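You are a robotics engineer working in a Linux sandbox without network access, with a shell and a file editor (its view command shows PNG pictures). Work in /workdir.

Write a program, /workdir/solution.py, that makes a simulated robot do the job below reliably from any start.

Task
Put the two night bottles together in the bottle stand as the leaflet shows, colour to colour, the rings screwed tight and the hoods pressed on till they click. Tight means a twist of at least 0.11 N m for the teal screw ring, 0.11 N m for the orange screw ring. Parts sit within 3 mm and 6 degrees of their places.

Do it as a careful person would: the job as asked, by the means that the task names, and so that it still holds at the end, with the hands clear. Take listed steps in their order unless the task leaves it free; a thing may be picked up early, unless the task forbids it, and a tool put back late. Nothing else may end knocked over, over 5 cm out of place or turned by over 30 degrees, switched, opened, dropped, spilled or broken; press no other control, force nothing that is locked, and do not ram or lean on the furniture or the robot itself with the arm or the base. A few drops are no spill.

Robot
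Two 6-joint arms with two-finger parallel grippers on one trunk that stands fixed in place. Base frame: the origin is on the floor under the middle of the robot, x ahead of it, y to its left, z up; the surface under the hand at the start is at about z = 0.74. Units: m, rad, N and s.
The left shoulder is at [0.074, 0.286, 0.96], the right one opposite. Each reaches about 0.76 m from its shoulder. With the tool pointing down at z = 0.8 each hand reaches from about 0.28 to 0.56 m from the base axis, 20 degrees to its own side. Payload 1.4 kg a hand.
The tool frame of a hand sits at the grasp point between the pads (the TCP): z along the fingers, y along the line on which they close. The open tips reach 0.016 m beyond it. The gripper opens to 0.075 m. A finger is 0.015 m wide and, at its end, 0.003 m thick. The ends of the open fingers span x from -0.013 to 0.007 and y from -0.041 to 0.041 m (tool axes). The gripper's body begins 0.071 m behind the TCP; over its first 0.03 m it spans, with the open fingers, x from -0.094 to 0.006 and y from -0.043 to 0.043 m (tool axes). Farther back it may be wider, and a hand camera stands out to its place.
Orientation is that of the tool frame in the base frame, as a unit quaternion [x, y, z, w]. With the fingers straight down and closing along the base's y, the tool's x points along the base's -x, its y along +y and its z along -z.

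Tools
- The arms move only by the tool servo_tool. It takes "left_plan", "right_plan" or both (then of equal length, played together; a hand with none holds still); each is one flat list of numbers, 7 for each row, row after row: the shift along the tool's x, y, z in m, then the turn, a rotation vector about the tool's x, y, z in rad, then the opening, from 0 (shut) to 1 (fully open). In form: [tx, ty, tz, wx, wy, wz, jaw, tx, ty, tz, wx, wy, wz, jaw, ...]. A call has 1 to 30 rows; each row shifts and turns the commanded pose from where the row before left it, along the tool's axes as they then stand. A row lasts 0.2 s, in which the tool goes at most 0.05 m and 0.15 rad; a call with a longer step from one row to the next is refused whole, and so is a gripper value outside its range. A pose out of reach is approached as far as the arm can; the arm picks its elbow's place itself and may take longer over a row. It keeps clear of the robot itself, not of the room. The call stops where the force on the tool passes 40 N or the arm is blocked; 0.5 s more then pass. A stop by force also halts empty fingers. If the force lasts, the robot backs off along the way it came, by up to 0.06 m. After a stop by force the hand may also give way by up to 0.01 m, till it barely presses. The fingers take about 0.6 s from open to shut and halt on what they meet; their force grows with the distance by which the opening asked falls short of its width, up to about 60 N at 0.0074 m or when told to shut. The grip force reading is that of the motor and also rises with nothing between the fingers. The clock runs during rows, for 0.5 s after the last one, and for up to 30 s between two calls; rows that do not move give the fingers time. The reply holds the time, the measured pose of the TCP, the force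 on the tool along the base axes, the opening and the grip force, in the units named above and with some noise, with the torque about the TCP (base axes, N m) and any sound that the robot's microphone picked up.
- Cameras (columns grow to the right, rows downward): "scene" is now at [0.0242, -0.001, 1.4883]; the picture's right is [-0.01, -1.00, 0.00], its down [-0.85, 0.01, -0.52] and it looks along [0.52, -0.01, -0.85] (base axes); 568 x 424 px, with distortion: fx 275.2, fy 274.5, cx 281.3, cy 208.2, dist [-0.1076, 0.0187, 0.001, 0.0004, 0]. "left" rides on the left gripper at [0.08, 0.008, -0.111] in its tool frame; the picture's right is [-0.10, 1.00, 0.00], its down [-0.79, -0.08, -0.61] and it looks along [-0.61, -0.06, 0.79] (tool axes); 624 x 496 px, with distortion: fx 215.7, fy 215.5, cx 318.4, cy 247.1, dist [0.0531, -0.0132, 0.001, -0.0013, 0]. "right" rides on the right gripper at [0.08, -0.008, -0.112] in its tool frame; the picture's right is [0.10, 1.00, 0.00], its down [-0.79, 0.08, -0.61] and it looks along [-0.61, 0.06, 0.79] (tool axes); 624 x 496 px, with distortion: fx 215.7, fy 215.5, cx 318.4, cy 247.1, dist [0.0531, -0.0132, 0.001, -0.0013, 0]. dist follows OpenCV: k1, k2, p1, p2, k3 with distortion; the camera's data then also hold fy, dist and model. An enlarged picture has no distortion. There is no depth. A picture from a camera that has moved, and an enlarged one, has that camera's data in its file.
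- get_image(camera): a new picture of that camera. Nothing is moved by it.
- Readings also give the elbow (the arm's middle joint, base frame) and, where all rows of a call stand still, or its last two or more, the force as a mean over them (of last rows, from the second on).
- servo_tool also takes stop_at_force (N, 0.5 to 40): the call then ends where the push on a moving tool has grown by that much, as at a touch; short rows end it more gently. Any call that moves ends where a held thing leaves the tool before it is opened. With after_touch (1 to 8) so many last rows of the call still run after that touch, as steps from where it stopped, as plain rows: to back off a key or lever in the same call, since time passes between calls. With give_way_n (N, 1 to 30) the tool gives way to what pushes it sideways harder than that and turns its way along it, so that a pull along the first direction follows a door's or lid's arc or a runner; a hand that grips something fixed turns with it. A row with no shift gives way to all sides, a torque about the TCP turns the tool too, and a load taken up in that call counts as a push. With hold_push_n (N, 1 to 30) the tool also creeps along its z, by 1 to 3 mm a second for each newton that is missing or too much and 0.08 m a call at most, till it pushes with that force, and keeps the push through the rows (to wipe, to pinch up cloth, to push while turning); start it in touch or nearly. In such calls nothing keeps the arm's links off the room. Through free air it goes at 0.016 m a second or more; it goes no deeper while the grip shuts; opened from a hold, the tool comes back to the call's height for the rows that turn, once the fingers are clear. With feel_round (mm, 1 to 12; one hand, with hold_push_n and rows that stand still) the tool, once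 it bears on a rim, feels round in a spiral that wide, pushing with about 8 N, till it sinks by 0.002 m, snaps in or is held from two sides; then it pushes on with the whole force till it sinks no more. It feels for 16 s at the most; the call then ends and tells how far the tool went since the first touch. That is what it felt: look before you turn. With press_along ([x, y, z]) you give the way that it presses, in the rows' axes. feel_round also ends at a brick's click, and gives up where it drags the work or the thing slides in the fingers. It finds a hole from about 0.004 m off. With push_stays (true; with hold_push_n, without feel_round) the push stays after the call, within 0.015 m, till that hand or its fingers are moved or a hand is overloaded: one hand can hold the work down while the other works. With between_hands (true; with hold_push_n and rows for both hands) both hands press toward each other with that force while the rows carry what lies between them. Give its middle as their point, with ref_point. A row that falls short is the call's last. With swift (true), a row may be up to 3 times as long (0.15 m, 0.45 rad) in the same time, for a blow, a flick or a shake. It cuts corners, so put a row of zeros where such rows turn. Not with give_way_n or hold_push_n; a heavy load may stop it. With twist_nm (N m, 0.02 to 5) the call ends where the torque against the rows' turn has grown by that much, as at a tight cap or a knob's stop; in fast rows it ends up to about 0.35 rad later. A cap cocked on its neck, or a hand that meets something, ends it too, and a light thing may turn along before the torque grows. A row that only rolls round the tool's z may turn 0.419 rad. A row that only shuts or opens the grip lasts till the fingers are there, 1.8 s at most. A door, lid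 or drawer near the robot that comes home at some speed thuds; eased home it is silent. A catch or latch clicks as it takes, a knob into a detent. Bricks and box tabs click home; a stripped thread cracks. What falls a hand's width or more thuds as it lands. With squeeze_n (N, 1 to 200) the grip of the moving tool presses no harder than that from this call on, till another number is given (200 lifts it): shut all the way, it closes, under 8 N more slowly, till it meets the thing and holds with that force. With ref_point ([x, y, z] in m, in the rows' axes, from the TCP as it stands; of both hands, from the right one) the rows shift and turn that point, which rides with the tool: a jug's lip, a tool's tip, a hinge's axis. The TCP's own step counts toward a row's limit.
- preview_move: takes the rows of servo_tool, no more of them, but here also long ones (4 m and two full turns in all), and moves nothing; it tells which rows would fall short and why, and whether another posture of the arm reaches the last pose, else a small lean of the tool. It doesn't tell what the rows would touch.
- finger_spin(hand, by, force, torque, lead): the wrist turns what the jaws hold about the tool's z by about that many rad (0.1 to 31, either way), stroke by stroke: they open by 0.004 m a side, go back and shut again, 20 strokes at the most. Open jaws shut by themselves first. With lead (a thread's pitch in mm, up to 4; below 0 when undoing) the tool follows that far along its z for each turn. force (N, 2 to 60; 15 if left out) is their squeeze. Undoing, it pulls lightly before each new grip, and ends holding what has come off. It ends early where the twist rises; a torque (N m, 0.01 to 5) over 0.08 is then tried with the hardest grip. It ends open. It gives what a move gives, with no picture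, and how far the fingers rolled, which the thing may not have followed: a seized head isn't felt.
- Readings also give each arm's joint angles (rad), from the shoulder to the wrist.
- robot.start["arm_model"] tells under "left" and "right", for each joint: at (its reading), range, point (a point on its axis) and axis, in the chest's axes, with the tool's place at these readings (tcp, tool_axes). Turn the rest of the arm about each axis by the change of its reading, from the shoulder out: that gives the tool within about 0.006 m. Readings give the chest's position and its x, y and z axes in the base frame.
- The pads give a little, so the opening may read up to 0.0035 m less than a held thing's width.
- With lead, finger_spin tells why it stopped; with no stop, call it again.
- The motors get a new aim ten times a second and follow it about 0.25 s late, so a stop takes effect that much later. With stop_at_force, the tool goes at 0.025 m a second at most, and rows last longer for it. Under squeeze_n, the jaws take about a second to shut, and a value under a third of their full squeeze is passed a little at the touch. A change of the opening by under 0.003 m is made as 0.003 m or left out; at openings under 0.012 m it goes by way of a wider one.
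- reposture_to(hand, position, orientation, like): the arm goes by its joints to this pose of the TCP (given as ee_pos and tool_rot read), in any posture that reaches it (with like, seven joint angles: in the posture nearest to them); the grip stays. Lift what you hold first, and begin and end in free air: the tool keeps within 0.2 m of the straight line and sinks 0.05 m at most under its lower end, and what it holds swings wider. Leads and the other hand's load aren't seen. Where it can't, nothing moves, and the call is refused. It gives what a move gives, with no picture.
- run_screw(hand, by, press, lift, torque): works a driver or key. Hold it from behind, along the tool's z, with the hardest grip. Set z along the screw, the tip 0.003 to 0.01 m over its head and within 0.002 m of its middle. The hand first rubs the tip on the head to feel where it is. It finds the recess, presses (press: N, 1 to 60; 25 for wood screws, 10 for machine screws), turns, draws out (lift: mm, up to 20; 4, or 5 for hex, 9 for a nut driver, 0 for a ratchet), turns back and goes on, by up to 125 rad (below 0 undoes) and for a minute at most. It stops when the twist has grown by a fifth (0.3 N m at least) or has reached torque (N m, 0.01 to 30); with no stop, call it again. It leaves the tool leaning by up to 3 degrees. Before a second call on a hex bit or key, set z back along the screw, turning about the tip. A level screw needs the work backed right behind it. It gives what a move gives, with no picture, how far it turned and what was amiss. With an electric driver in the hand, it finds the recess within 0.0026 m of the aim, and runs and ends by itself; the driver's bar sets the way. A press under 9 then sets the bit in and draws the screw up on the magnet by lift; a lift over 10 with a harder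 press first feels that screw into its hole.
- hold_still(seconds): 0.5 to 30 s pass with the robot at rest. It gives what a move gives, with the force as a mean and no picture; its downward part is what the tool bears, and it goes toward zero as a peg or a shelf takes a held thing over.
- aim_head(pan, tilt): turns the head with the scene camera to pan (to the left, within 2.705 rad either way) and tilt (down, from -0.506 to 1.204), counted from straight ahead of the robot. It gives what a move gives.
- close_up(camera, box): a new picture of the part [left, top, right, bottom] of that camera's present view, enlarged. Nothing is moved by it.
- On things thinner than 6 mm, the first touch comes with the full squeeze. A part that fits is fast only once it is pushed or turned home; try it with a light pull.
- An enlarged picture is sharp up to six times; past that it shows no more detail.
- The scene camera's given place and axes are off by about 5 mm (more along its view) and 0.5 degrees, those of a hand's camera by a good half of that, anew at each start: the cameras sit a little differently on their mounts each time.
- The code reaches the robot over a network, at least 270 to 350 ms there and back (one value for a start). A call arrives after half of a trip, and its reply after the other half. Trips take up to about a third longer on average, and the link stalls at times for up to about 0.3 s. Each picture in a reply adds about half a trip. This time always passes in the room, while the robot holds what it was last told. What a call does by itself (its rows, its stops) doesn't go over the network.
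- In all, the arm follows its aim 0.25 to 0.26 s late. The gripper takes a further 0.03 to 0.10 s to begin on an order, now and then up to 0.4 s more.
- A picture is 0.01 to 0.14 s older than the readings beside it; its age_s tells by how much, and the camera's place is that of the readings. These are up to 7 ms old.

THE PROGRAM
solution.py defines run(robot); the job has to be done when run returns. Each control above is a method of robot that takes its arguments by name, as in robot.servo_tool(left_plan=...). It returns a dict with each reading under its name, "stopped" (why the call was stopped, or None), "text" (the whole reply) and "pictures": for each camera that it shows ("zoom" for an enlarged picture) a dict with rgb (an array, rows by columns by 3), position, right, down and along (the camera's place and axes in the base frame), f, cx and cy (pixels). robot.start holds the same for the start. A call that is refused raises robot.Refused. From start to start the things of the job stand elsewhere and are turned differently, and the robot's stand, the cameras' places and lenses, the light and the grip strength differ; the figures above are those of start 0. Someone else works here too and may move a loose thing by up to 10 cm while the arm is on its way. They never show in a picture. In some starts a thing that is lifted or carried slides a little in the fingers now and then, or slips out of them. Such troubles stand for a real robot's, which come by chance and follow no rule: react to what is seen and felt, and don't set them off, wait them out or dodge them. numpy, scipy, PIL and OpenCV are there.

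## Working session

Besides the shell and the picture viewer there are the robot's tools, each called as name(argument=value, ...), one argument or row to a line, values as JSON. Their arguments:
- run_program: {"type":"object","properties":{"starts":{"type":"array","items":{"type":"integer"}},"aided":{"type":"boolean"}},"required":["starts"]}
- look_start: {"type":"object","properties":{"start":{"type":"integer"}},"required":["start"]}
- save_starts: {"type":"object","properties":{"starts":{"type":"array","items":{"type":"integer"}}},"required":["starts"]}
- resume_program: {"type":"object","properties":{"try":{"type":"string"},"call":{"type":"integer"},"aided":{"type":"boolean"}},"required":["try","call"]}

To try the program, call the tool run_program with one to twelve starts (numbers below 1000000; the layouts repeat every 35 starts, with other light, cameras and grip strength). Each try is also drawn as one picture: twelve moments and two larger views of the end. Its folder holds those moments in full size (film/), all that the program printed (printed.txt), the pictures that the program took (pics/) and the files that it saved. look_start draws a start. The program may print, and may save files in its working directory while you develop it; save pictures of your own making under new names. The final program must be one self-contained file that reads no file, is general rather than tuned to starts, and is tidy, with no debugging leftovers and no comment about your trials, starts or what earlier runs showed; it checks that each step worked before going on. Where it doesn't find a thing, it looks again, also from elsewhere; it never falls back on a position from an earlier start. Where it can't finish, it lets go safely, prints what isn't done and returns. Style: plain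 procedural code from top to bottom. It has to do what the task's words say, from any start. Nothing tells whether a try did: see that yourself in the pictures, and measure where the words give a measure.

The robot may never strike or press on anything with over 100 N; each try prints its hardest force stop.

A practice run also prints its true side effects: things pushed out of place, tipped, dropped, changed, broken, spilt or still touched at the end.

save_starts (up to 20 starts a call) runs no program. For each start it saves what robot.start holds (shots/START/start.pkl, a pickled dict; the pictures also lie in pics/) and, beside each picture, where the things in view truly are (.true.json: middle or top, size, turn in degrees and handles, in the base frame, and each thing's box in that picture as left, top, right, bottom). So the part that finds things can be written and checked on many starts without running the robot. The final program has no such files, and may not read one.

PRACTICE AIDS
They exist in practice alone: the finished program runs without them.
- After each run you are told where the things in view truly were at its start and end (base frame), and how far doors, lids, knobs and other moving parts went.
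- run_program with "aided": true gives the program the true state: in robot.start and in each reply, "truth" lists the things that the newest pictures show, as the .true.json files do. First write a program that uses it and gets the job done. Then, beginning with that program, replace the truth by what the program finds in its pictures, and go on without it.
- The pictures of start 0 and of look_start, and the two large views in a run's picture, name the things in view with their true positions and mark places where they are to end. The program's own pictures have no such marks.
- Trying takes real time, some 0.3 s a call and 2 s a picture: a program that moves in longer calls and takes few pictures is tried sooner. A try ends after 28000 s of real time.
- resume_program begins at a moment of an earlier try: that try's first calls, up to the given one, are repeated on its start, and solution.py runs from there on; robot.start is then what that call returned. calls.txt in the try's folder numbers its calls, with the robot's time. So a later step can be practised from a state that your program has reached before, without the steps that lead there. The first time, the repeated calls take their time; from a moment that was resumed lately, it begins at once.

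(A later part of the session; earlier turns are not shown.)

```bash
cd /workdir; cat src/c_*.py src/d_*.py
```

```text
# ---------------------------------------------------------------- the filter

# Standard deviations of the errors (m, rad).
SCENE_ERROR = [0.004, 0.004, 0.006] + [0.007] * 3
MOUNT_ERROR = [0.002, 0.002, 0.004] + [0.004] * 3
ARM_ERROR = [0.012, 0.012, 0.012, 0.012, 0.012, 0.05] + [0.01] * 3 + [0.003] * 3 + [0.02] * 3 + [0.003] * 3
POSTURE_ERROR = np.array([0.003] * 3 + [0.015] * 3)


def add_state(name, deviations, mean=0.0):
    """Gives the filter a block of unknowns, or starts an existing block anew."""
    if name not in S.block:
        S.block[name] = slice(len(S.x), len(S.x) + len(deviations))
        S.x, S.P = np.pad(S.x, (0, len(deviations))), np.pad(S.P, (0, len(deviations)))
    block = S.block[name]
    S.x[block], S.P[block], S.P[:, block] = mean, 0, 0
    S.P[block, block] = np.diag(np.square(deviations))


def loosen(name, deviations):
    S.P[S.block[name], S.block[name]] += np.diag(np.square(deviations))


def put_part(name, parent, position, deviations, R=np.eye(3)):
    """Sets where a part's foot is believed to be, in the frame of its parent (None: the base)."""
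    part = S.parts[name]
    part.parent, part.R, part.known = parent, R, True
    add_state(name, deviations, np.r_[position, 0, 0])


def located(name):
    """Whether the place of a part is known, and that of whatever it sits on."""
    return name not in S.parts or (S.parts[name].known and located(S.parts[name].parent))


def arm_error_basis(hand, p, R):
    """Shift and turn of the tool per unknown of the arm: joint offsets, sag, tool offset, base offset."""
    points, axes, _, _ = arm_frames(hand, solve_arm(hand, p, R)[0])
    joints = np.hstack([np.cross(axes, p - points), axes]).T
    masses = [(points[2] + points[3]) / 2, points[4]]
    sag = [np.cross(masses[0] - points[1], -UP) @ axes[1] + np.cross(masses[1] - points[1], -UP) @ axes[1],
           np.cross(masses[0] - points[2], -UP) @ axes[2] + np.cross(masses[1] - points[2], -UP) @ axes[2],
           np.cross((points[4] + p) / 2 - points[3], -UP) @ axes[3] * 4]
    return np.hstack([joints, joints[:, 1:4] * sag, np.kron(np.eye(2), R), np.eye(6)[:, :3]])


def note_pose(hand, p, R):
    """Takes in a hand's pose as read. What was learnt about its last posture fades as it moves."""
    arm = S.arms[hand]
    joints = solve_arm(hand, p, R)[0]
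    change = np.linalg.norm(p - arm.noted[0]) + 0.1 * np.linalg.norm(rotvec(R @ arm.noted[1].T))
    if change > 0.002:
        keep = np.exp(-change / 0.15)
        block = S.block[hand + " posture"]
        S.x[block] *= keep
        S.P[block] *= keep
        S.P[:, block] *= keep
        loosen(hand + " posture", POSTURE_ERROR * np.sqrt(1 - keep ** 2))
        arm.noted = p, R
    arm.read, arm.joints, arm.basis = (p, R), joints, arm_error_basis(hand, p, R)


def note_reply(reply):
    if "left_ee_pos" in reply:
        S.reply = reply
        for hand in SIDE:
            note_pose(hand, *read_pose(reply, hand))
    return reply


def read_pose(reply, hand):
    return np.array(reply[hand + "_ee_pos"], float), Rotation.from_quat(reply[hand + "_tool_rot"]).as_matrix()


def frame(name):
    """Best estimate of the pose of a hand or part, and its twist per change of the filter's state."""
    G = np.zeros((6, len(S.x)))
    if name is None:
        return np.zeros(3), np.eye(3), G
    if name in SIDE:
        arm = S.arms[name]
        error = arm.basis @ S.x[S.block[name]] + S.x[S.block[name + " posture"]]
        p, R = arm.read[0] + error[:3], rot(error[3:]) @ arm.read[1]
        G[:, S.block[name + " posture"]] = about(p)
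        G[:, S.block[name]] = about(p) @ arm.basis
        return p, R, G
    part, x = S.parts[name], S.x[S.block[name]]
    p, R, G = frame(part.parent)
    p, own = p + R @ x[:3], R @ part.R
    G[:, S.block[name]] = np.hstack([about(p, R)[:, :3], about(p, own)[:, 3:5]])
    return p, own @ rot([x[3], x[4], 0]), G


def middle_of(name):
    p, R, _ = frame(name)
    return p + R[:, 2] * SHAPES[S.parts[name].kind].height / 2


def aim(view):
    """Brings the view's camera pose up to date with the filter."""
    if view.camera in SIDE:
        p, R, view.G = frame(view.camera)
        p, R = p + R @ S.arms[view.camera].mount[0], R @ S.arms[view.camera].mount[1]
    else:
        (p, R), view.G = view.read, np.zeros((6, len(S.x)))
    block = S.block[view.camera + " camera"]
    view.p, view.R = p + R @ S.x[block][:3], R @ rot(S.x[block][3:])
    view.G[:, block] = about(view.p, R)
    return view


def take_in(camera, picture):
    view = make_view(camera, picture)
    if camera in SIDE:
        offset, turn = S.arms[camera].mount
        R = view.read[1] @ turn.T
        note_pose(camera, view.read[0] - R @ offset, R)
    return aim(view)


def update(G, fit, slack):
    """Takes in a fit of the twist G @ state, which also holds an error of covariance slack."""
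    gain = S.P @ G.T @ np.linalg.inv(np.eye(6) + fit.H @ (G @ S.P @ G.T + slack))
    S.x = S.x + gain @ fit.b
    S.P = S.P - gain @ fit.H @ G @ S.P
    S.P = (S.P + S.P.T) / 2


def fit_part(view, name):
    """Fits a part's outline near where the filter expects it; None if too little of it is in view."""
    aim(view)
    p, R, G = frame(name)
    G = G - view.G
    shape = SHAPES[S.parts[name].kind]
    middle = p + R[:, 2] * shape.height / 2
    if not in_picture(view, middle, -0.05 * view.f[0] / np.linalg.norm(middle - view.p)):
        return None
    distance = np.linalg.norm(middle - view.p)
    pixel = distance / view.f[0]
    rough = 2.0 if S.parts[name].kind in ("bottle", "hood") else 1.0
    M = about(middle, turn_onto(UP, unit(middle - view.p)))
    size_error = 0.003 + 0.25 * pixel / shape.radius
    slack = M @ np.diag(np.square([0.0001 + 0.2 * pixel] * 2 + [distance * size_error] + [0.005 + size_error] * 3)) \
        @ M.T * rough
    shares = []

    def trace(twist):
        points, tangents, share = visible_outline(view, name, moved(twist, p, middle), rot(twist[3:]) @ R)
        shares.append(share)
        return points, tangents

    spread = G @ S.P @ G.T + slack
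    fit = fit_outline(view, trace, middle, spread)
    if fit is None or shares[-1] < 0.15:
        return None
    fit.G, fit.slack, fit.share = G, slack, shares[-1]
    fit.surprise = fit.twist @ np.linalg.solve(spread, fit.twist)
    fit.good = fit.quality > {"teat": 0.3, "bottle": 0.35, "hood": 0.35}.get(S.parts[name].kind, 0.45) and fit.surprise < 30
    return fit


def observe(view, names):
    """Fits these parts in the view, and takes in the fits that are good. Returns all fits by name."""
    fits = {}
    for name in names:
        fit = fit_part(view, name) if located(name) else None
        if fit is not None:
            fits[name] = fit
            if fit.good:
                update(fit.G, fit, fit.slack)
    return fits


def observe_fingers(view):
    """Finds the empty fingers in their hand's picture, which tells how the camera sits on its mount."""
    hand = view.camera
    p, R, G = frame(hand)
    pieces = list(zip(FINGER_OUTLINE, FINGER_OUTLINE[1:], (12, 6, 6, 3, 14, 12)))
    points = np.vstack([np.linspace(a, b, 2 * count + 1)[1::2] for a, b, count in pieces])
    tangents = np.vstack([[unit(b - a)] * count for a, b, count in pieces])
    points += [0, S.reply[hand + "_opening"] / 2, 0]
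    points, tangents = (np.vstack([v, v * [1, -1, 1]]) @ R.T for v in (points, tangents))
    seen = in_picture(aim(view), p + points)
    slack = about(p) @ np.diag(np.square([0.0002] * 3 + [0.003] * 3)) @ about(p).T
    G, fits = G - view.G, []
    for depth in np.arange(-0.012, 0.013, 0.003):
        shift = depth * unit(p - view.p)
        fit = fit_outline(view, lambda twist: (moved(twist, p + shift + points[seen], p), tangents[seen]), p,
                          G @ S.P @ G.T + slack)
        fit.b += fit.H[:, :3] @ shift
        fits.append(fit)
    best = max(fits, key=lambda fit: fit.quality)
    if best.quality > 0.8:
        update(G, best, slack)
    return best.quality > 0.8


def start_filter(reply):
    S.x, S.P, S.block, S.arms, S.parts = np.zeros(0), np.zeros((0, 0)), {}, {}, {}
    S.leaflet, S.clicks = None, 0
    add_state("scene camera", SCENE_ERROR)
    for hand in SIDE:
        p, R = read_pose(reply, hand)
        position, axes = make_view(hand, reply["pictures"][hand]).read
        S.arms[hand] = SimpleNamespace(noted=(p, R), command=(p, R), jaw=1.0, push=0.0, astray=False,
                                       watching=False, mount=((position - p) @ R, R.T @ axes))
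        add_state(hand, ARM_ERROR)
        add_state(hand + " posture", POSTURE_ERROR)
        add_state(hand + " camera", MOUNT_ERROR)
    for colour in COLOURS:
        for kind in PROFILES:
            S.parts[f"{colour} {kind}"] = SimpleNamespace(kind=kind, colour=colour, known=False, parent=None, grip=None,
                                                           seated=False, clicked=False, done=False, attempts=0, doubts=0)
            add_state(f"{colour} {kind}", [0.0] * 5)
    note_reply(reply)
    S.whole = {camera: take_in(camera, reply["pictures"][camera]) for camera in SIDE}




# ---------------------------------------------------------------- moving and looking

TOUCH = 7.0     # an upward force over this is more than the joints' friction


class Setback(Exception):
    """A step did not work; the text says what was seen or felt."""


def require(condition, text):
    if not condition:
        raise Setback(text)


def call(tool, **arguments):
    reply = note_reply(getattr(S.robot, tool)(**arguments))
    S.clicks += any(line.startswith("heard") and ("snap" in line or "click" in line) for line in reply["text"].split("\n"))
    return reply


def reading_for(hand, p, R):
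    """The pose that a hand must read for its tool to be truly at p, R."""
    now, turned, _ = frame(hand)
    keep = np.exp(-(np.linalg.norm(p - now) + 0.1 * np.linalg.norm(rotvec(R @ turned.T))) / 0.15)
    read = p, R
    for _ in range(2):
        error = arm_error_basis(hand, *read) @ S.x[S.block[hand]] + keep * S.x[S.block[hand + " posture"]]
        read = p - error[:3], rot(-error[3:]) @ R
    return read


def play(hand, poses, step=0.04, turn=0.13, rest=2, **options):
    """Leads the commanded pose through these poses, then rests. Returns the last reply."""
    arm = S.arms[hand]
    rows, (p, R) = [], arm.command
    for goal, axes in poses:
        swing = rotvec(R.T @ axes)
        count = int(max(1, np.ceil(np.linalg.norm(goal - p) / step), np.ceil(np.linalg.norm(swing) / turn)))
        rows += [[*((goal - p) @ R @ rot(swing * i / count) / count), *(swing / count), arm.jaw] for i in range(count)]
        p, R = goal, axes
    rows += [[0.0] * 6 + [arm.jaw]] * rest
    for first in range(0, len(rows), 30):
        reply = call("servo_tool", **{hand + "_plan": np.ravel(rows[first:first + 30]).tolist()}, **options)
        if "out of reach" in reply["text"]:
            reply["stopped"] = "out of reach"
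        if reply["stopped"]:
            (p, R), arm.push = arm.read, 0.0
            break
    arm.command = p, R
    arm.astray |= bool(reply["stopped"]) or "hold_push_n" in options
    return reply


def nudge(hand, shift, rotation=np.eye(3), **options):
    p, R = S.arms[hand].command
    return play(hand, [(p + shift, rotation @ R)], **options)


def set_jaws(hand, width, rest=2, **options):
    S.arms[hand].jaw = float(np.clip(width / OPEN, 0, 1))
    return play(hand, [], rest=rest, **options)


def upward_force(hand):
    return S.reply.get(hand + "_mean force", S.reply[hand + "_ft_force"])[2]


def slipped(hand):
    """Whether the jaws have shut further than the part that they should hold would let them."""
    name = held_by(hand)
    return name is not None and S.reply[hand + "_opening"] < 0.67 * GRIPS[S.parts[name].grip][1]


def check_move(hand, reply):
    require(not slipped(hand), f"the {held_by(hand)} slipped out of the {hand} hand")
    require(reply["stopped"] in (None, "out of reach"), f"the {hand} hand {reply['stopped']}")


def travel(hand, p, R):
    """Moves a hand through free air. If its commanded pose is not known exactly, that is set anew first."""
    arm = S.arms[hand]
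    arm.watching = False
    for _ in range(2):
        if arm.astray:
            arm.command, arm.astray = arm.read, False
            with suppress(S.robot.Refused):
                call("reposture_to", hand=hand, position=arm.read[0].tolist(), like=S.reply[hand + "_joint angles"],
                     orientation=Rotation.from_matrix(arm.read[1]).as_quat().tolist())
        check_move(hand, play(hand, plan_route(hand, p, R), rest=4))
        if np.linalg.norm(frame(hand)[0] - p) < 0.03:
            return
        arm.astray = True
    raise Setback(f"the {hand} hand does not get through")


def park(hand):
    """Takes a hand aside. If the other one stands by to watch, that one leaves first."""
    if S.arms[OTHER[hand]].watching:
        park(OTHER[hand])
    spot = np.array([0.25, 0.5 * SIDE[hand], 1.0])
    if np.linalg.norm(frame(hand)[0] - spot) > 0.04:
        travel(hand, spot, tool_axes(0, 0))


def offset_from(hand, goal, way):
    """How far the tool stands off the pose goal() along way, and its miss across that."""
    miss = goal()[0] - frame(hand)[0]
    return -miss @ way, miss - (miss @ way) * way


def approach(hand, goal, way, end, stride, steer=0.8):
    """Goes against way in strides till the pose goal() is only end away. False if the tool meets something first.

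    The joints' play makes the tool jump aside where it turns back, so the course is only corrected on the way down."""
    arm = S.arms[hand]
    for _ in range(20):
        gap, aside = offset_from(hand, goal, way)
        if gap < end + 0.0008:
            return True
        down = (gap - end) / np.ceil((gap - end) / stride)
        shift, turn = steer * aside - way * down, rot(steer * rotvec(goal()[1] @ frame(hand)[1].T))
        require(solve_arm(hand, arm.read[0] + shift, turn @ arm.read[1])[1] > 0.001, f"the {hand} arm is too short")
        check_move(hand, nudge(hand, shift, turn, rest=3, step=np.clip(down / 3, 0.002, 0.015)))
        require((arm.read[0] - arm.command[0]) @ way < 0.02, f"the {hand} hand is held up")
        if upward_force(hand) > TOUCH:
            break
    return False


def line_up(hand, goal, way, end, tolerance):
    """Approaches till the pose goal() is only end away, and again from higher up if it is not met closely enough."""
    for again in range(4):
        if again:
            rise(hand, 0.012, way)
        free = approach(hand, goal, way, end, 0.004)
        gap, aside = offset_from(hand, goal, way)
        require(free or gap < end + 0.002, f"the {hand} hand meets something on its way down")
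        if max(np.linalg.norm(aside), (end - gap) / 2) < tolerance * (1 + 0.4 * again):
            return
    raise Setback(f"the {hand} hand does not get to its place")


def braced(hand, p, R, force):
    """The pose to command for the tool to stay at p, R under an upward force, since the joints are soft."""
    points, axes, _, _ = arm_frames(hand, solve_arm(hand, p, R)[0])
    J = np.hstack([np.cross(axes, p - points), axes]).T
    give = J @ (J[2] * force / JOINT_STIFFNESS)
    return p - give[:3], rot(-give[3:]) @ R


def bear_down(hand, force):
    """Adds this much to the downward push, without pushing sideways."""
    p, R = S.arms[hand].read
    spot, axes = braced(hand, p, R, force)
    S.arms[hand].push += force
    return nudge(hand, spot - p, axes @ R.T, step=0.003, rest=3)


def unload(hand):
    """Eases off until the tool no longer presses."""
    arm = S.arms[hand]
    for _ in range(6):
        force = upward_force(hand)
        if force < 4:
            break
        if arm.push > 1:
            bear_down(hand, -min(arm.push, force - 1))
        else:
            nudge(hand, UP * (force - 1) / 2500, step=0.003, rest=3)
    arm.push = 0.0
    if arm.astray:
        arm.command = arm.read[0], arm.command[1]


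def rise(hand, height, way=UP):
    check_move(hand, nudge(hand, way * height, step=np.clip(height / 6, 0.004, 0.015), rest=2))


def whole_view(camera):
    S.whole[camera] = take_in(camera, S.robot.get_image(camera=camera)["pictures"][camera])
    return S.whole[camera]


def enlarged_view(camera, point, radius):
    """An enlarged picture of what lies within radius of the point."""
    whole = aim(S.whole[camera])
    half = radius * whole.f[1] / max((point - whole.p) @ whole.R[:, 2], 0.03)
    half = np.clip(half, whole.size[1] / 12, whole.size[1] / 2 - 1) * whole.size / whole.size[1]
    middle = np.clip(project(whole, point), half, whole.size - half)
    box = [int(v) for v in (*(middle - half), *(middle + half))]
    return take_in(camera, S.robot.close_up(camera=camera, box=box)["pictures"]["zoom"])
```

```bash
cd /workdir; cat src/e_*.py
```

```text
# ---------------------------------------------------------------- searching the table

def ramp(x, low, high):
    return np.clip((x - low) / (high - low), 0, 1)


def table_grid(x, y, step):
    return np.stack(np.meshgrid(np.arange(*x, step), np.arange(*y, step), [TABLE], indexing="ij"), -1)[:, :, 0]


def material_maps(view):
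    """How much each pixel looks like each material, judged against the colour of the table."""
    logs = np.log(view.rgb + 8)
    grid = table_grid((0.28, 0.72), (-0.55, 0.55), 0.01).reshape(-1, 3)
    grid = grid[in_picture(view, grid)]
    red, green, blue = np.moveaxis(logs - np.median(sample(logs, project(view, grid)[None])[0], axis=0), -1, 0)
    cold, bluish = ramp(green - red, 0.35, 0.5), ramp(blue - green, 0.4, 0.5)
    maps = {"blue": cold * bluish, "teal": cold * (1 - bluish), "orange": ramp(red - blue, 0.15, 0.3),
            "pale": ramp(blue - red, 0.12, 0.24) * (1 - cold) * ramp(green, 0.0, 0.2)}
    for colour in COLOURS:
        maps[f"{colour} glass"] = cv2.morphologyEx(maps["pale"] + maps[colour], cv2.MORPH_CLOSE, np.ones((4, 4)))
    return maps


def evidence(view, kind, colour=None):
    """Where the picture shows the material of a part, and where nothing else explains the picture."""
    material = {"tube": "blue", "teat": "pale", "sleeve": "pale", "bottle": f"{colour} glass"}.get(kind, colour)
    free = view.free if material in ("blue", colour) else view.free * view.off_plates
    return view.maps[material] * free, free


def find_leaflet(view):
    """Finds the leaflet's lower edge, a long pale line on the table. Returns its middle and axes."""
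    grid = table_grid((0.5, 1.0), (-0.65, 0.65), 0.004)
    pale = sample(material_maps(view)["pale"], project(view, grid))
    cells = np.stack(np.mgrid[-30:31, -62:63], -1) * 0.004
    found = []
    for yaw in np.radians(np.arange(-24, 25)):
        R = rot(UP * yaw)
        depth, across = np.moveaxis(np.abs(cells @ R[:2, :2] - [0.008, 0]), -1, 0)
        inner = (depth < 0.008) & (across < LEAFLET[1] / 2)
        outer = (depth < 0.024) & (across < LEAFLET[1] / 2 + 0.016) & ~inner & (cells @ R[:2, 0] < 0.016)
        score = cv2.filter2D(pale, -1, inner / inner.sum() - outer / outer.sum())[10:95]
        found.append((score.max(), grid[10:95].reshape(-1, 3)[score.argmax()], R))
    return max(found, key=lambda f: f[0])[1:]


def resting(kind, middle, tilt, heading):
    """The pose of a part that rests on the table with its middle over this point."""
    shape = SHAPES[kind]
    R = rot(np.array([-np.sin(heading), np.cos(heading), 0]) * tilt)
    foot = middle - R[:, 2] * shape.height / 2
    return np.r_[foot[:2], TABLE - (shape.skin @ R[2]).min() * (tilt > 0)], R


def silhouette(view, skin, p, R):
    """Pixels that a thing covers, pixels just outside it, and the spacing of both."""
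    cell = 0.002 * view.f[0] / np.linalg.norm(p - view.p)
    uv = project(view, p + skin @ R.T) / cell
    corner = uv.min(0) - 4
    mask = np.zeros((uv.max(0) - corner + 5).astype(int), np.uint8)
    mask[tuple((uv - corner + 0.5).astype(int).T)] = 1
    mask = cv2.morphologyEx(mask, cv2.MORPH_CLOSE, np.ones((2, 2)))
    rim = cv2.dilate(mask, np.ones((5, 5))) > cv2.dilate(mask, np.ones((3, 3)))
    return [(np.argwhere(cells) + corner - 0.5) * cell for cells in (cv2.erode(mask, np.ones((3, 3))), rim)] + [cell]


def claim(view, name):
    """Marks the pixels of a known part as explained."""
    p, R, _ = frame(name)
    if in_picture(view, p, -60):
        inside, _, cell = silhouette(view, SHAPES[S.parts[name].kind].skin, p, R)
        for u, v in inside:
            cv2.circle(view.free, (round(u), round(v)), round(2 * cell), 0, -1)
    kind = S.parts[name].kind
    if kind in PLATES and plate_pose(kind) and in_picture(view, p, -200):
        p, R = plate_pose(kind)
        corners = np.array([(x, y, z) for x in (-0.5, 0.5) for y in (-0.5, 0.5) for z in (0, 1)]) * PLATES[kind][:3]
        cv2.fillConvexPoly(view.off_plates, cv2.convexHull(project(view, p + corners @ R.T).astype(np.int32)), 0)


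def cover(view, material, free, skin, p, R, reach, least_seen=0.5):
    """Slides a thing by up to reach. Returns the shifts, in m and in pixels, and how well each suits its colour."""
    shifts = np.stack(np.mgrid[-8:9, -8:9, :1], -1).reshape(-1, 3) * reach / 8
    middle = p + R @ skin.mean(0)
    pixels = (project(view, middle + shifts) - project(view, middle))[:, None]
    inside, outside = (cells[::len(cells) // 120 + 1] + pixels for cells in silhouette(view, skin, p, R)[:2])
    fill = sample(material, inside).mean(1) / np.maximum(sample(free, inside).mean(1), least_seen)
    return shifts, pixels, fill - sample(material, outside).mean(1)


def match(view, name, middle, tilt, heading, reach):
    """Slides a resting part by up to reach, to where its colour and outline suit the picture best."""
    kind = S.parts[name].kind
    p, R = resting(kind, middle, tilt, heading)
    result = SimpleNamespace(score=0.0, view=view, name=name, middle=middle, tilt=tilt, heading=heading)
    points, tangents, _ = visible_outline(view, name, p, R)
    if len(points) >= 20:
        every = len(points) // 80 + 1
        uv, normal, _ = outline_in_picture(view, points[::every], tangents[::every])
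        shifts, pixels, score = cover(view, *evidence(view, kind, S.parts[name].colour), SHAPES[kind].skin, p, R, reach)
        score *= 0.4 + 0.6 * np.minimum(edge_strength(view, uv + pixels, normal[None]) / 0.05, 1).mean(1)
        result.score, result.middle = score.max(), middle + shifts[score.argmax()]
    return result


def patches(view, material, height, radius):
    """Points at this height over the table where the picture shows a patch of the material."""
    grid = table_grid(*TABLE_AREA, 0.004) + UP * height
    mass = sample(material, project(view, grid)) * in_picture(view, grid)
    mass = cv2.GaussianBlur(mass, (0, 0), radius * 150) - cv2.GaussianBlur(mass, (0, 0), radius * 450)
    peaks = (mass == cv2.dilate(mass, np.ones((9, 9)))) & (mass > 0.15)
    return grid[peaks][np.argsort(-mass[peaks])[:6]]


def find_holder(views):
    """Finds the tube holder by its pale silhouette, and notes its two sleeves."""
    length, width, thickness, _ = PLATES["sleeve"]
    plate = np.mgrid[-length / 2:length / 2:0.002, -width / 2:width / 2:0.002, :thickness:3j].reshape(3, -1).T
    sleeves = np.array([[-0.03, 0, 0], [0.03, 0, 0]])
    skin = np.vstack([plate, *(SHAPES["sleeve"].skin + at for at in sleeves)])
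    found = [(0.0,)]
    for view in views:
        material, free = evidence(view, "sleeve")
        for peak in patches(view, material, 0.01, 0.04):
            for heading in np.radians(np.arange(0, 180, 7.5)):
                p, R = peak - UP * 0.01, rot(UP * heading)
                shifts, _, score = cover(view, material, free, skin, p, R, 0.024, least_seen=0.9)
                found.append((score.max(), p + shifts[score.argmax()], R, view))
    best = max(found, key=lambda f: f[0])
    if best[0] > 0.65:
        for colour, at in zip(COLOURS, sleeves):
            accept(f"{colour} sleeve", best[1] + best[2] @ at, np.eye(3), best[3], views)


def refine(guess):
    for reach, swing in ((0.008, 0.14), (0.003, 0.06)):
        guess = max((match(guess.view, guess.name, guess.middle, guess.tilt, guess.heading + turn, reach)
                     for turn in ((-swing, 0, swing) if np.sin(guess.tilt) > 0.1 else (0,))), key=lambda g: g.score)
    return guess


def guesses(view, name, tilts):
    """The best match of a part at each unexplained patch of its colour, for each tilt."""
    kind, found = S.parts[name].kind, []
    for tilt in np.radians(tilts):
        p, R = resting(kind, np.zeros(3), tilt, 0)
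        height = p[2] - TABLE + R[2, 2] * SHAPES[kind].height * (0.8 if kind == "tube" else 0.5)
        for peak in patches(view, evidence(view, kind, S.parts[name].colour)[0], height, SHAPES[kind].radius):
            headings = np.arange(16 if np.sin(tilt) > 0.1 else 1) * np.pi / 8
            best = max((match(view, name, peak, tilt, heading, 0.028) for heading in headings), key=lambda g: g.score)
            if best.score > 0.25:
                found.append(refine(best))
    return found


def put_resting(name, p, R):
    lying = abs(R[2, 2]) < 0.99
    put_part(name, None, p, [0.006, 0.006] + ([0.003, 0.08, 0.08] if lying else [0.0003, 0.003, 0.003]), R)


def accept(name, p, R, view, views):
    """Notes a part that was found in one of the views, and marks it as explained in all of them."""
    put_resting(name, p, R)
    observe(view, [name])
    for other in views:
        claim(aim(other), name)


def merit(guess):
    """Weighs a guess by its colour match and by how closely its outline can be fitted."""
    put_resting(guess.name, *resting(S.parts[guess.name].kind, guess.middle, guess.tilt, guess.heading))
    fit = fit_part(guess.view, guess.name)
    S.parts[guess.name].known = False
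    return guess.score + (fit.quality if fit else 0) - (0.1 if guess.tilt else 0)


def socket_spots(view, socket, twin):
    """Where a socket may be: beside its twin if that is known, else under any patch of its colour."""
    if S.parts[twin].known:
        return [frame(twin)[0] + rot(UP * angle)[:, 0] * SOCKETS_APART for angle in np.radians(np.arange(0, 360, 8))]
    material = evidence(view, "socket", S.parts[socket].colour)[0]
    return [guess.middle for guess in guesses(view, socket, (0,))] + \
        [peak for height in (0.105, 0.13) for peak in patches(view, material, height, 0.028)]


def find_stack(views):
    """Finds one socket that is partly hidden by what stands in it, by the outlines of all those parts."""
    before, sockets, found = (S.x, S.P), [f"{colour} socket" for colour in COLOURS], [(0.0,)]
    for view, (socket, twin) in product(views, (sockets, sockets[::-1])):
        stack = stack_of(socket)
        for spot in socket_spots(aim(view), socket, twin) if stack[1:] and not S.parts[socket].known else ():
            put_resting(socket, np.r_[spot[:2], TABLE], np.eye(3))
            observe(view, stack)
            fits = [fit for fit in (fit_part(view, name) for name in stack) if fit]
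            score = sum(fit.quality * fit.count for fit in fits) / (40 + sum(fit.count for fit in fits))
            found.append((score, socket, frame(socket)[0], view))
            S.x, S.P, S.parts[socket].known = before[0].copy(), before[1].copy(), False
    best = max(found, key=lambda f: f[0])
    if best[0] > 0.5:
        accept(*best[1:3], np.eye(3), best[3], views)


def search_kind(views, kind, tilts, least):
    missing = [name for name, part in S.parts.items() if part.kind == kind and not part.known]
    found = [guess for view in views for name in missing for guess in guesses(view, name, tilts)]
    while found:
        best = max(found, key=lambda g: g.score)
        if best.score < least:
            break
        if len(tilts) > 1:
            best = max((g for g in found if g.name == best.name and g.score > best.score - 0.15), key=merit)
        accept(best.name, *resting(kind, best.middle, best.tilt, best.heading), best.view, views)
        found = [refine(g) if np.linalg.norm((g.middle - best.middle)[:2]) < 0.1 else g
                 for g in found if g.name != best.name]


def search(views):
    """Looks in these views for all the parts whose place is not known, the clear ones first."""
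    for view in views:
        view.maps = material_maps(aim(view))
        view.free, view.off_plates = np.ones((2, *view.size[::-1]), np.float32)
        cv2.fillPoly(view.free, [project(view, leaflet_corners()).astype(np.int32)], 0)
        for name in S.parts:
            if located(name):
                claim(view, name)
    for _ in COLOURS:
        find_stack(views)
    for kind in ("socket", "hood", "ring", "tube", "teat", "bottle"):
        search_kind(views, kind, (0,), 0.85)
    if plate_pose("sleeve") is None:
        find_holder(views)
    for kind in ("socket", "hood", "ring", "tube", "bottle", "teat"):
        search_kind(views, kind, (0, *TILTS.get(kind, ())), 0.6)


def plate_pose(kind):
    """The middle and the axes of the plate under the sockets or the sleeves; None if it is not known."""
    if not all(S.parts[f"{colour} {kind}"].known for colour in COLOURS):
        return None
    a, b = (frame(f"{colour} {kind}")[0] for colour in COLOURS)
    R = rot(UP * np.arctan2(b[1] - a[1], b[0] - a[0]))
    return (a + b) / 2 - R[:, 1] * (0.006 if kind == "socket" else 0), R


def leaflet_corners():
    p, R = S.leaflet
    return p + np.array([(LEAFLET[0] * up, LEAFLET[1] / 2 * side, LEAFLET[2] * up)
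                         for up, side in ((0, 1), (0, -1), (1, -1), (1, 1))]) @ R.T
```

```bash
cd /workdir; cat src/f_*.py
```

```text
# ---------------------------------------------------------------- planning

AZIMUTHS = np.radians(np.arange(0, 360, 10))
CRUISE = TABLE + 0.118      # over this height the hands clear whatever stands loose on the table
FAR = 0.03                  # clearances are not worked out beyond this


def piece_points(slabs, spacing):
    """Points on the surface of a convex piece of the gripper."""
    points = []
    for a, b in zip(slabs, slabs[1:]):
        for t in np.linspace(0, 1, int(abs(a[0] - b[0]) / spacing) + 2):
            z, x0, x1, y0, y1 = np.add(np.multiply(a, 1 - t), np.multiply(b, t))
            xs, ys = (np.linspace(low, high, int((high - low) / spacing) + 2) for low, high in ((x0, x1), (y0, y1)))
            points += [(x, y, z) for x in xs for y in ys if t == 0 or x in xs[[0, -1]] or y in ys[[0, -1]]]
    return np.array(points) / 1000


FINGER_POINTS = np.vstack([piece_points(slabs, spacing) for slabs, spacing in zip(FINGER_PIECES, (6, 10, 22))])
BODY_POINTS = np.vstack([piece_points(slabs, 16) for slabs in BODY_PIECES])


def gripper_points(opening):
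    finger = FINGER_POINTS + [0, opening / 2, 0]
    return np.vstack([finger, finger * [1, -1, 1], BODY_POINTS]).astype(np.float32)


def part_distance(kind, local):
    table = SHAPES[kind].distance
    r = np.minimum(np.hypot(local[..., 0], local[..., 1]) * 1000 + 0.5, table.shape[1] - 1)
    return table[np.clip(local[..., 2] * 1000 + 40.5, 0, len(table) - 1).astype(int), r.astype(int)]


def free_distance(points, skip=()):
    """How far points are from the nearest obstacle over the table, up to FAR."""
    flat = points.reshape(-1, 3)
    x, y, z = np.ascontiguousarray(flat.T)
    distance = np.minimum(np.maximum(x - 0.18, z - 0.9), FAR)
    distance = np.minimum(distance, np.maximum(np.hypot(x - 0.06, np.abs(y) - 0.3) - 0.07, z - 1.02))
    if S.leaflet is not None:
        depth, across, height = ((flat - S.leaflet[0]) @ S.leaflet[1]).T
        face = (height * LEAFLET[0] - depth * LEAFLET[2]) / np.hypot(LEAFLET[0], LEAFLET[2])
        distance = np.minimum(distance, np.max([face, np.abs(across) - LEAFLET[1] / 2, height - LEAFLET[2]], 0) - 0.006)
    for kind, (length, width, thickness, corner) in PLATES.items():
        if plate_pose(kind):
            p, R = plate_pose(kind)
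            near = np.flatnonzero(z < TABLE + thickness + FAR)
            local = (flat[near] - p) @ R
            aside = np.linalg.norm(np.maximum(np.abs(local[:, :2]) - [length / 2, width / 2] + corner, 0), axis=1)
            distance[near] = np.minimum(distance[near], np.maximum(aside - corner, local[:, 2] - thickness))
    for name, part in S.parts.items():
        if located(name) and name not in skip and part.parent not in SIDE:
            p, R, _ = frame(name)
            shape = SHAPES[part.kind]
            middle, bound = p + R[:, 2] * shape.height / 2, np.hypot(shape.radius, shape.height / 2) + FAR
            near = np.flatnonzero((np.abs(x - middle[0]) < bound) & (np.abs(y - middle[1]) < bound)
                                  & (z < middle[2] + bound))
            distance[near] = np.minimum(distance[near], part_distance(part.kind, (flat[near] - p) @ R))
    return distance.reshape(points.shape[:-1])


def placed(points, p, R):
    """Points of the tool frame in the base frame, for each of the poses p, R."""
    return p[..., None, :].astype(np.float32) + points @ np.swapaxes(R, -1, -2).astype(np.float32)


def reach_margin(hand, p, R):
    """How far the arm is from its nearest limit at these poses, in rad, allowing for its readings' error."""
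    offsets, _, tool_shift, tool_turn, base_shift = np.split(S.x[S.block[hand]], [6, 9, 12, 15])
    joints, spare = solve_arm(hand, p - R @ tool_shift - base_shift, R @ rot(-tool_turn))
    return np.minimum(np.minimum(joints - offsets - JOINT_LOW, JOINT_HIGH - joints + offsets).min(-1), spare * 4.5)


def way_in(R):
    """The direction, nearest to the vertical, in which open jaws can leave what lies between them."""
    return unit(UP - R[..., 1] * R[..., 2:, 1])


def hover_rise(hand, p, R, least):
    """How far over p the tool hovers: by least, and on to the cruising height as far as the arm reaches."""
    heights = np.linspace(max(least, CRUISE - p[2] - (moving_points(hand) @ R[2]).min()), least, 8)
    margins = reach_margin(hand, p + heights[:, None] * UP, np.broadcast_to(R, (8, 3, 3)))
    return heights[np.argmax(np.minimum(margins, 0.08))]


def grip_table(grip):
    """Tool poses for a grip, in the part's frame, by lean and azimuth."""
    height, width, _, leans = GRIPS[grip]
    R = tool_axes(AZIMUTHS, leans[:, None])
    overlap = np.minimum(0.003 + 0.005 * ramp(np.abs(leans), 0.8, 1.5), width / 3)
    on_axis = np.stack([0.0007 + 0.003 * np.sin(leans), 0 * leans, 0.016 - overlap], -1)
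    p = -np.einsum("laij,lj->lai", R, on_axis)
    p[..., 2] = height - (R[..., 2, :] @ np.array([[0.0065, 0, 0.016], [-0.005, 0, 0.016]]).T).min(-1)
    return p, R


def rate(hand, p, R, opening, rise, skip):
    """The cost of working at each of these tool poses and of rising from it; infinite where it can't be done."""
    way = way_in(R)
    margin = np.min([reach_margin(hand, p + shift, R) for shift in (-0.004 * UP, way * 0.04, UP * rise)], 0)
    points = gripper_points(opening)
    need = np.interp(points[:, 2], [-0.06, 0.01], [0.007, 0.002])
    over_table = (p[..., 2:] + R[..., 2, :] @ points.T - TABLE - need).min(-1)
    able = (margin > 0.03) & (way[..., 2] > 0.5) & (R[..., 2, 2] < 0.1) & (over_table > -0.0035)
    path = p[able][:, None] + way[able][:, None] * np.array([0, 0.012, 0.03, 0.055])[:, None]
    cloud = placed(points, path, R[able][:, None])
    room = (free_distance(cloud, skip) - need).min((1, 2), initial=FAR)
    room = np.minimum(room, np.maximum(4 * over_table[able], over_table[able] - 0.0015) + 0.002)
    slant = np.arccos(np.clip(-R[able][:, 2, 2], -1, 1))
    cost = np.full(able.shape, np.inf)
    tightness = np.where(room > -0.007, 2 * ramp(-room, -0.014, 0) ** 2 + 2000 * np.maximum(-room, 0), np.inf)
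    cost[able] = (tightness + 0.06 / (margin[able] - 0.025) + slant * (slant + 0.3 + (R[able][:, 2, 0] > 0))
                  + 2 * R[able][:, 2, 1] ** 2 + 0.1 * np.abs(solve_arm(hand, p[able], R[able])[0][:, 5]))
    return cost


def jaw_widths(grip):
    """Openings for going round a part: a roomy one and one for tight places."""
    widest = 2 * SHAPES[grip].radius if grip in SHAPES else 0
    return min(OPEN, max(GRIPS[grip][1] + 0.022, widest + 0.014)), GRIPS[grip][1] + 0.009


def stack_of(name):
    """The socket that a part belongs on, and what is seated there."""
    names = [f"{S.parts[name].colour} {kind}" for kind in SEATS]
    return [f"{S.parts[name].colour} socket", *(other for other in names if S.parts[other].seated and other != name)]


def seat_of(name):
    """A part's place on the stand: its pose there, what it rests on and goes down past, and how far."""
    below, height, depth, close = SEATS[S.parts[name].kind]
    base = f"{S.parts[name].colour} {below}"
    return SimpleNamespace(pose=lambda: (frame(base)[0] + UP * height, np.eye(3)), base=base, support=stack_of(name),
                           depth=depth, close=close, cost=0.0)


def spot_for(p, R, height, cost):
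    """A place over the table, in the form that seat_of gives, with the cost of the work that is left from there."""
    return SimpleNamespace(pose=lambda: (p + UP * height, R), support=[], depth=0.02, cost=cost + 100 * height)


def rate_grips(hand, grip, pose, opening, rise, skip):
    """The cost of each tool pose of grip_table on a part at this pose."""
    p, R = grip_table(grip)
    return rate(hand, pose[0] + p @ pose[1].T, pose[1] @ R, opening, rise, skip)


def cheapest(plans):
    return min((plan for plan in plans if plan and np.isfinite(plan.cost)), key=lambda plan: plan.cost, default=None)


def rate_picks(name, pose, grips):
    """The cost of every way to pick up a part at this pose, by hand, grip and opening."""
    skip = [name, *stack_of(name)] if S.parts[name].parent in S.parts else [name]
    return {(hand, grip, opening): rate_grips(hand, grip, pose, opening, 0.045, skip) + extra
            for hand in SIDE for grip in grips for opening, extra in zip(jaw_widths(grip), (0, 0.8))}


def plan_move(name, picks, place):
    """The best of these picks for taking a part to the place; None if there is none."""
    plans, there = [], {}
    for (hand, grip, opening), cost in picks.items():
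        if np.isfinite(cost).any():
            if (hand, grip) not in there:
                there[hand, grip] = rate_grips(hand, grip, place.pose(), jaw_widths(grip)[1], place.depth + 0.015,
                                               [name, *place.support]).min(1, keepdims=True)
            total = cost + there[hand, grip] + place.cost
            best = np.unravel_index(total.argmin(), total.shape)
            plans.append(SimpleNamespace(cost=total[best], hand=hand, grip=grip, opening=opening, index=best))
    return cheapest(plans)


def free_spots(name):
    """Points on the table that have room round them, the best first."""
    grid = table_grid((0.3, 0.56), (-0.42, 0.43), 0.02).reshape(-1, 3)
    room = np.full(len(grid), 0.13)
    for other, part in S.parts.items():
        if other != name and part.known and part.parent is None:
            size = {"socket": 0.06, "sleeve": 0.04}.get(part.kind, 0.03)
            room = np.minimum(room, np.linalg.norm((grid - middle_of(other))[:, :2], axis=1) - size)
    merit, spots = room - 0.15 * np.linalg.norm(grid - [0.42, 0, TABLE], axis=1), []
    while len(spots) < 5 and merit.max() > -0.01:
        spots.append(grid[merit.argmax()])
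        merit[np.linalg.norm(grid - spots[-1], axis=1) < 0.12] = -1
    return spots


def stopovers(name):
    """Places where a part can be let go on the table, by the cost of taking it on from there to its seat."""
    kind, stops = S.parts[name].kind, []
    for spot, (tilt, ways) in product(free_spots(name), RELEASES[kind].items()):
        for heading in np.radians(np.arange(0, 360, 30)):
            if tilt or not heading:
                pose = resting(kind, spot, np.radians(tilt), heading)
                onward = plan_move(name, rate_picks(name, pose, [kind]), seat_of(name))
                cost = onward.cost + 0.5 if onward else 20 + tilt / 30
            stops += [spot_for(*resting(kind, spot, np.radians(held), heading), height, cost + abs(held - tilt) / 30)
                      for held, height in ways if held or not heading]
    return sorted(stops, key=lambda stop: stop.cost)


def plan_pick(name):
    """How to pick a part up, and where to put it down first if it can't go to its seat in that grip."""
    kind, pose = S.parts[name].kind, frame(name)[:2]
    picks = rate_picks(name, pose, [kind])
    best, stops = plan_move(name, picks, seat_of(name)), None
    if best is None or best.cost > 4.5:
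        picks.update(rate_picks(name, pose, SPARE_GRIPS.get(kind, ())))
        least = min(cost.min() for cost in picks.values())
        candidates = stopovers(name) if least + 2 < (best.cost if best else np.inf) else []
        for stop in candidates:
            plan = plan_move(name, picks, stop) if best is None or least + stop.cost + 0.5 < best.cost else None
            if plan and (best is None or plan.cost < best.cost):
                best, stops = plan, candidates
    require(best is not None, f"the {name} can't be reached")
    return best, stops


def held_by(hand):
    return next((name for name, part in S.parts.items() if part.known and part.parent == hand), None)


def moving_points(hand):
    """Points of the gripper and of what it holds, in the tool frame."""
    points, name = gripper_points(S.reply[hand + "_opening"]), held_by(hand)
    if name is None:
        return points
    (p, R, _), (foot, axes, _) = frame(hand), frame(name)
    return np.vstack([points, (foot + SHAPES[S.parts[name].kind].skin[::17] @ axes.T - p) @ R]).astype(np.float32)


def raised(hand, p, R, rise):
    """The joints' readings for a pose that is raised, and drawn towards the shoulder as far as that takes."""
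    spots = p + UP * rise + np.arange(0, 0.25 if rise else 0.01, 0.01)[:, None] * unit((shoulder(hand) - p) * [1, 1, 0])
    margins = reach_margin(hand, spots, np.broadcast_to(R, (len(spots), 3, 3)))
    joints = solve_arm(hand, *reading_for(hand, spots[np.argmax(np.minimum(margins, 0.06))], R))[0]
    return np.clip(joints, JOINT_LOW + 0.02, JOINT_HIGH - 0.02)


def plan_route(hand, p, R):
    """Poses to command for a path to p, R that is straight in the joints, by way of higher poses if need be."""
    (now, turned, _), read, routes = frame(hand), S.arms[hand].read, []
    points = ((placed(moving_points(hand), now, turned) - read[0]) @ read[1]).astype(np.float32)
    for first, second in ((0, 0), (0.03, 0.03), (0.07, 0), (0, 0.07), (0.07, 0.07), (0.12, 0.12), (0.18, 0.18)):
        stations = [S.arms[hand].joints, raised(hand, now, turned, first), raised(hand, p, R, second),
                    raised(hand, p, R, 0)]
        joints = np.vstack([np.linspace(a, b, int(np.abs(b - a).max() / 0.03) + 2)
                            for a, b in zip(stations, stations[1:])])
        spots, axes = (np.array(column) for column in zip(*(arm_frames(hand, q)[2:] for q in joints)))
        cloud = placed(points, spots, axes)
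        room = np.minimum(free_distance(cloud), cloud[..., 2] - CRUISE + FAR).min(1)
        steps = np.maximum(np.linalg.norm(np.diff(spots, axis=0), axis=1), 0.3 * np.abs(np.diff(joints, axis=0)).max(1))
        gone = np.r_[0, np.cumsum(steps)]
        wanted = np.minimum(np.minimum(room[0] + 0.2 * gone, room[-1] + 0.2 * (gone[-1] - gone)) - 0.004, 0.022)
        marks = np.searchsorted(gone, np.linspace(0, gone[-1], int(gone[-1] / 0.03) + 2)[1:-1])
        routes.append(((room - wanted).min(), [(spots[i], axes[i]) for i in [*marks, -1]]))
        if routes[-1][0] >= 0:
            break
    return max(routes, key=lambda route: route[0])[1]
```

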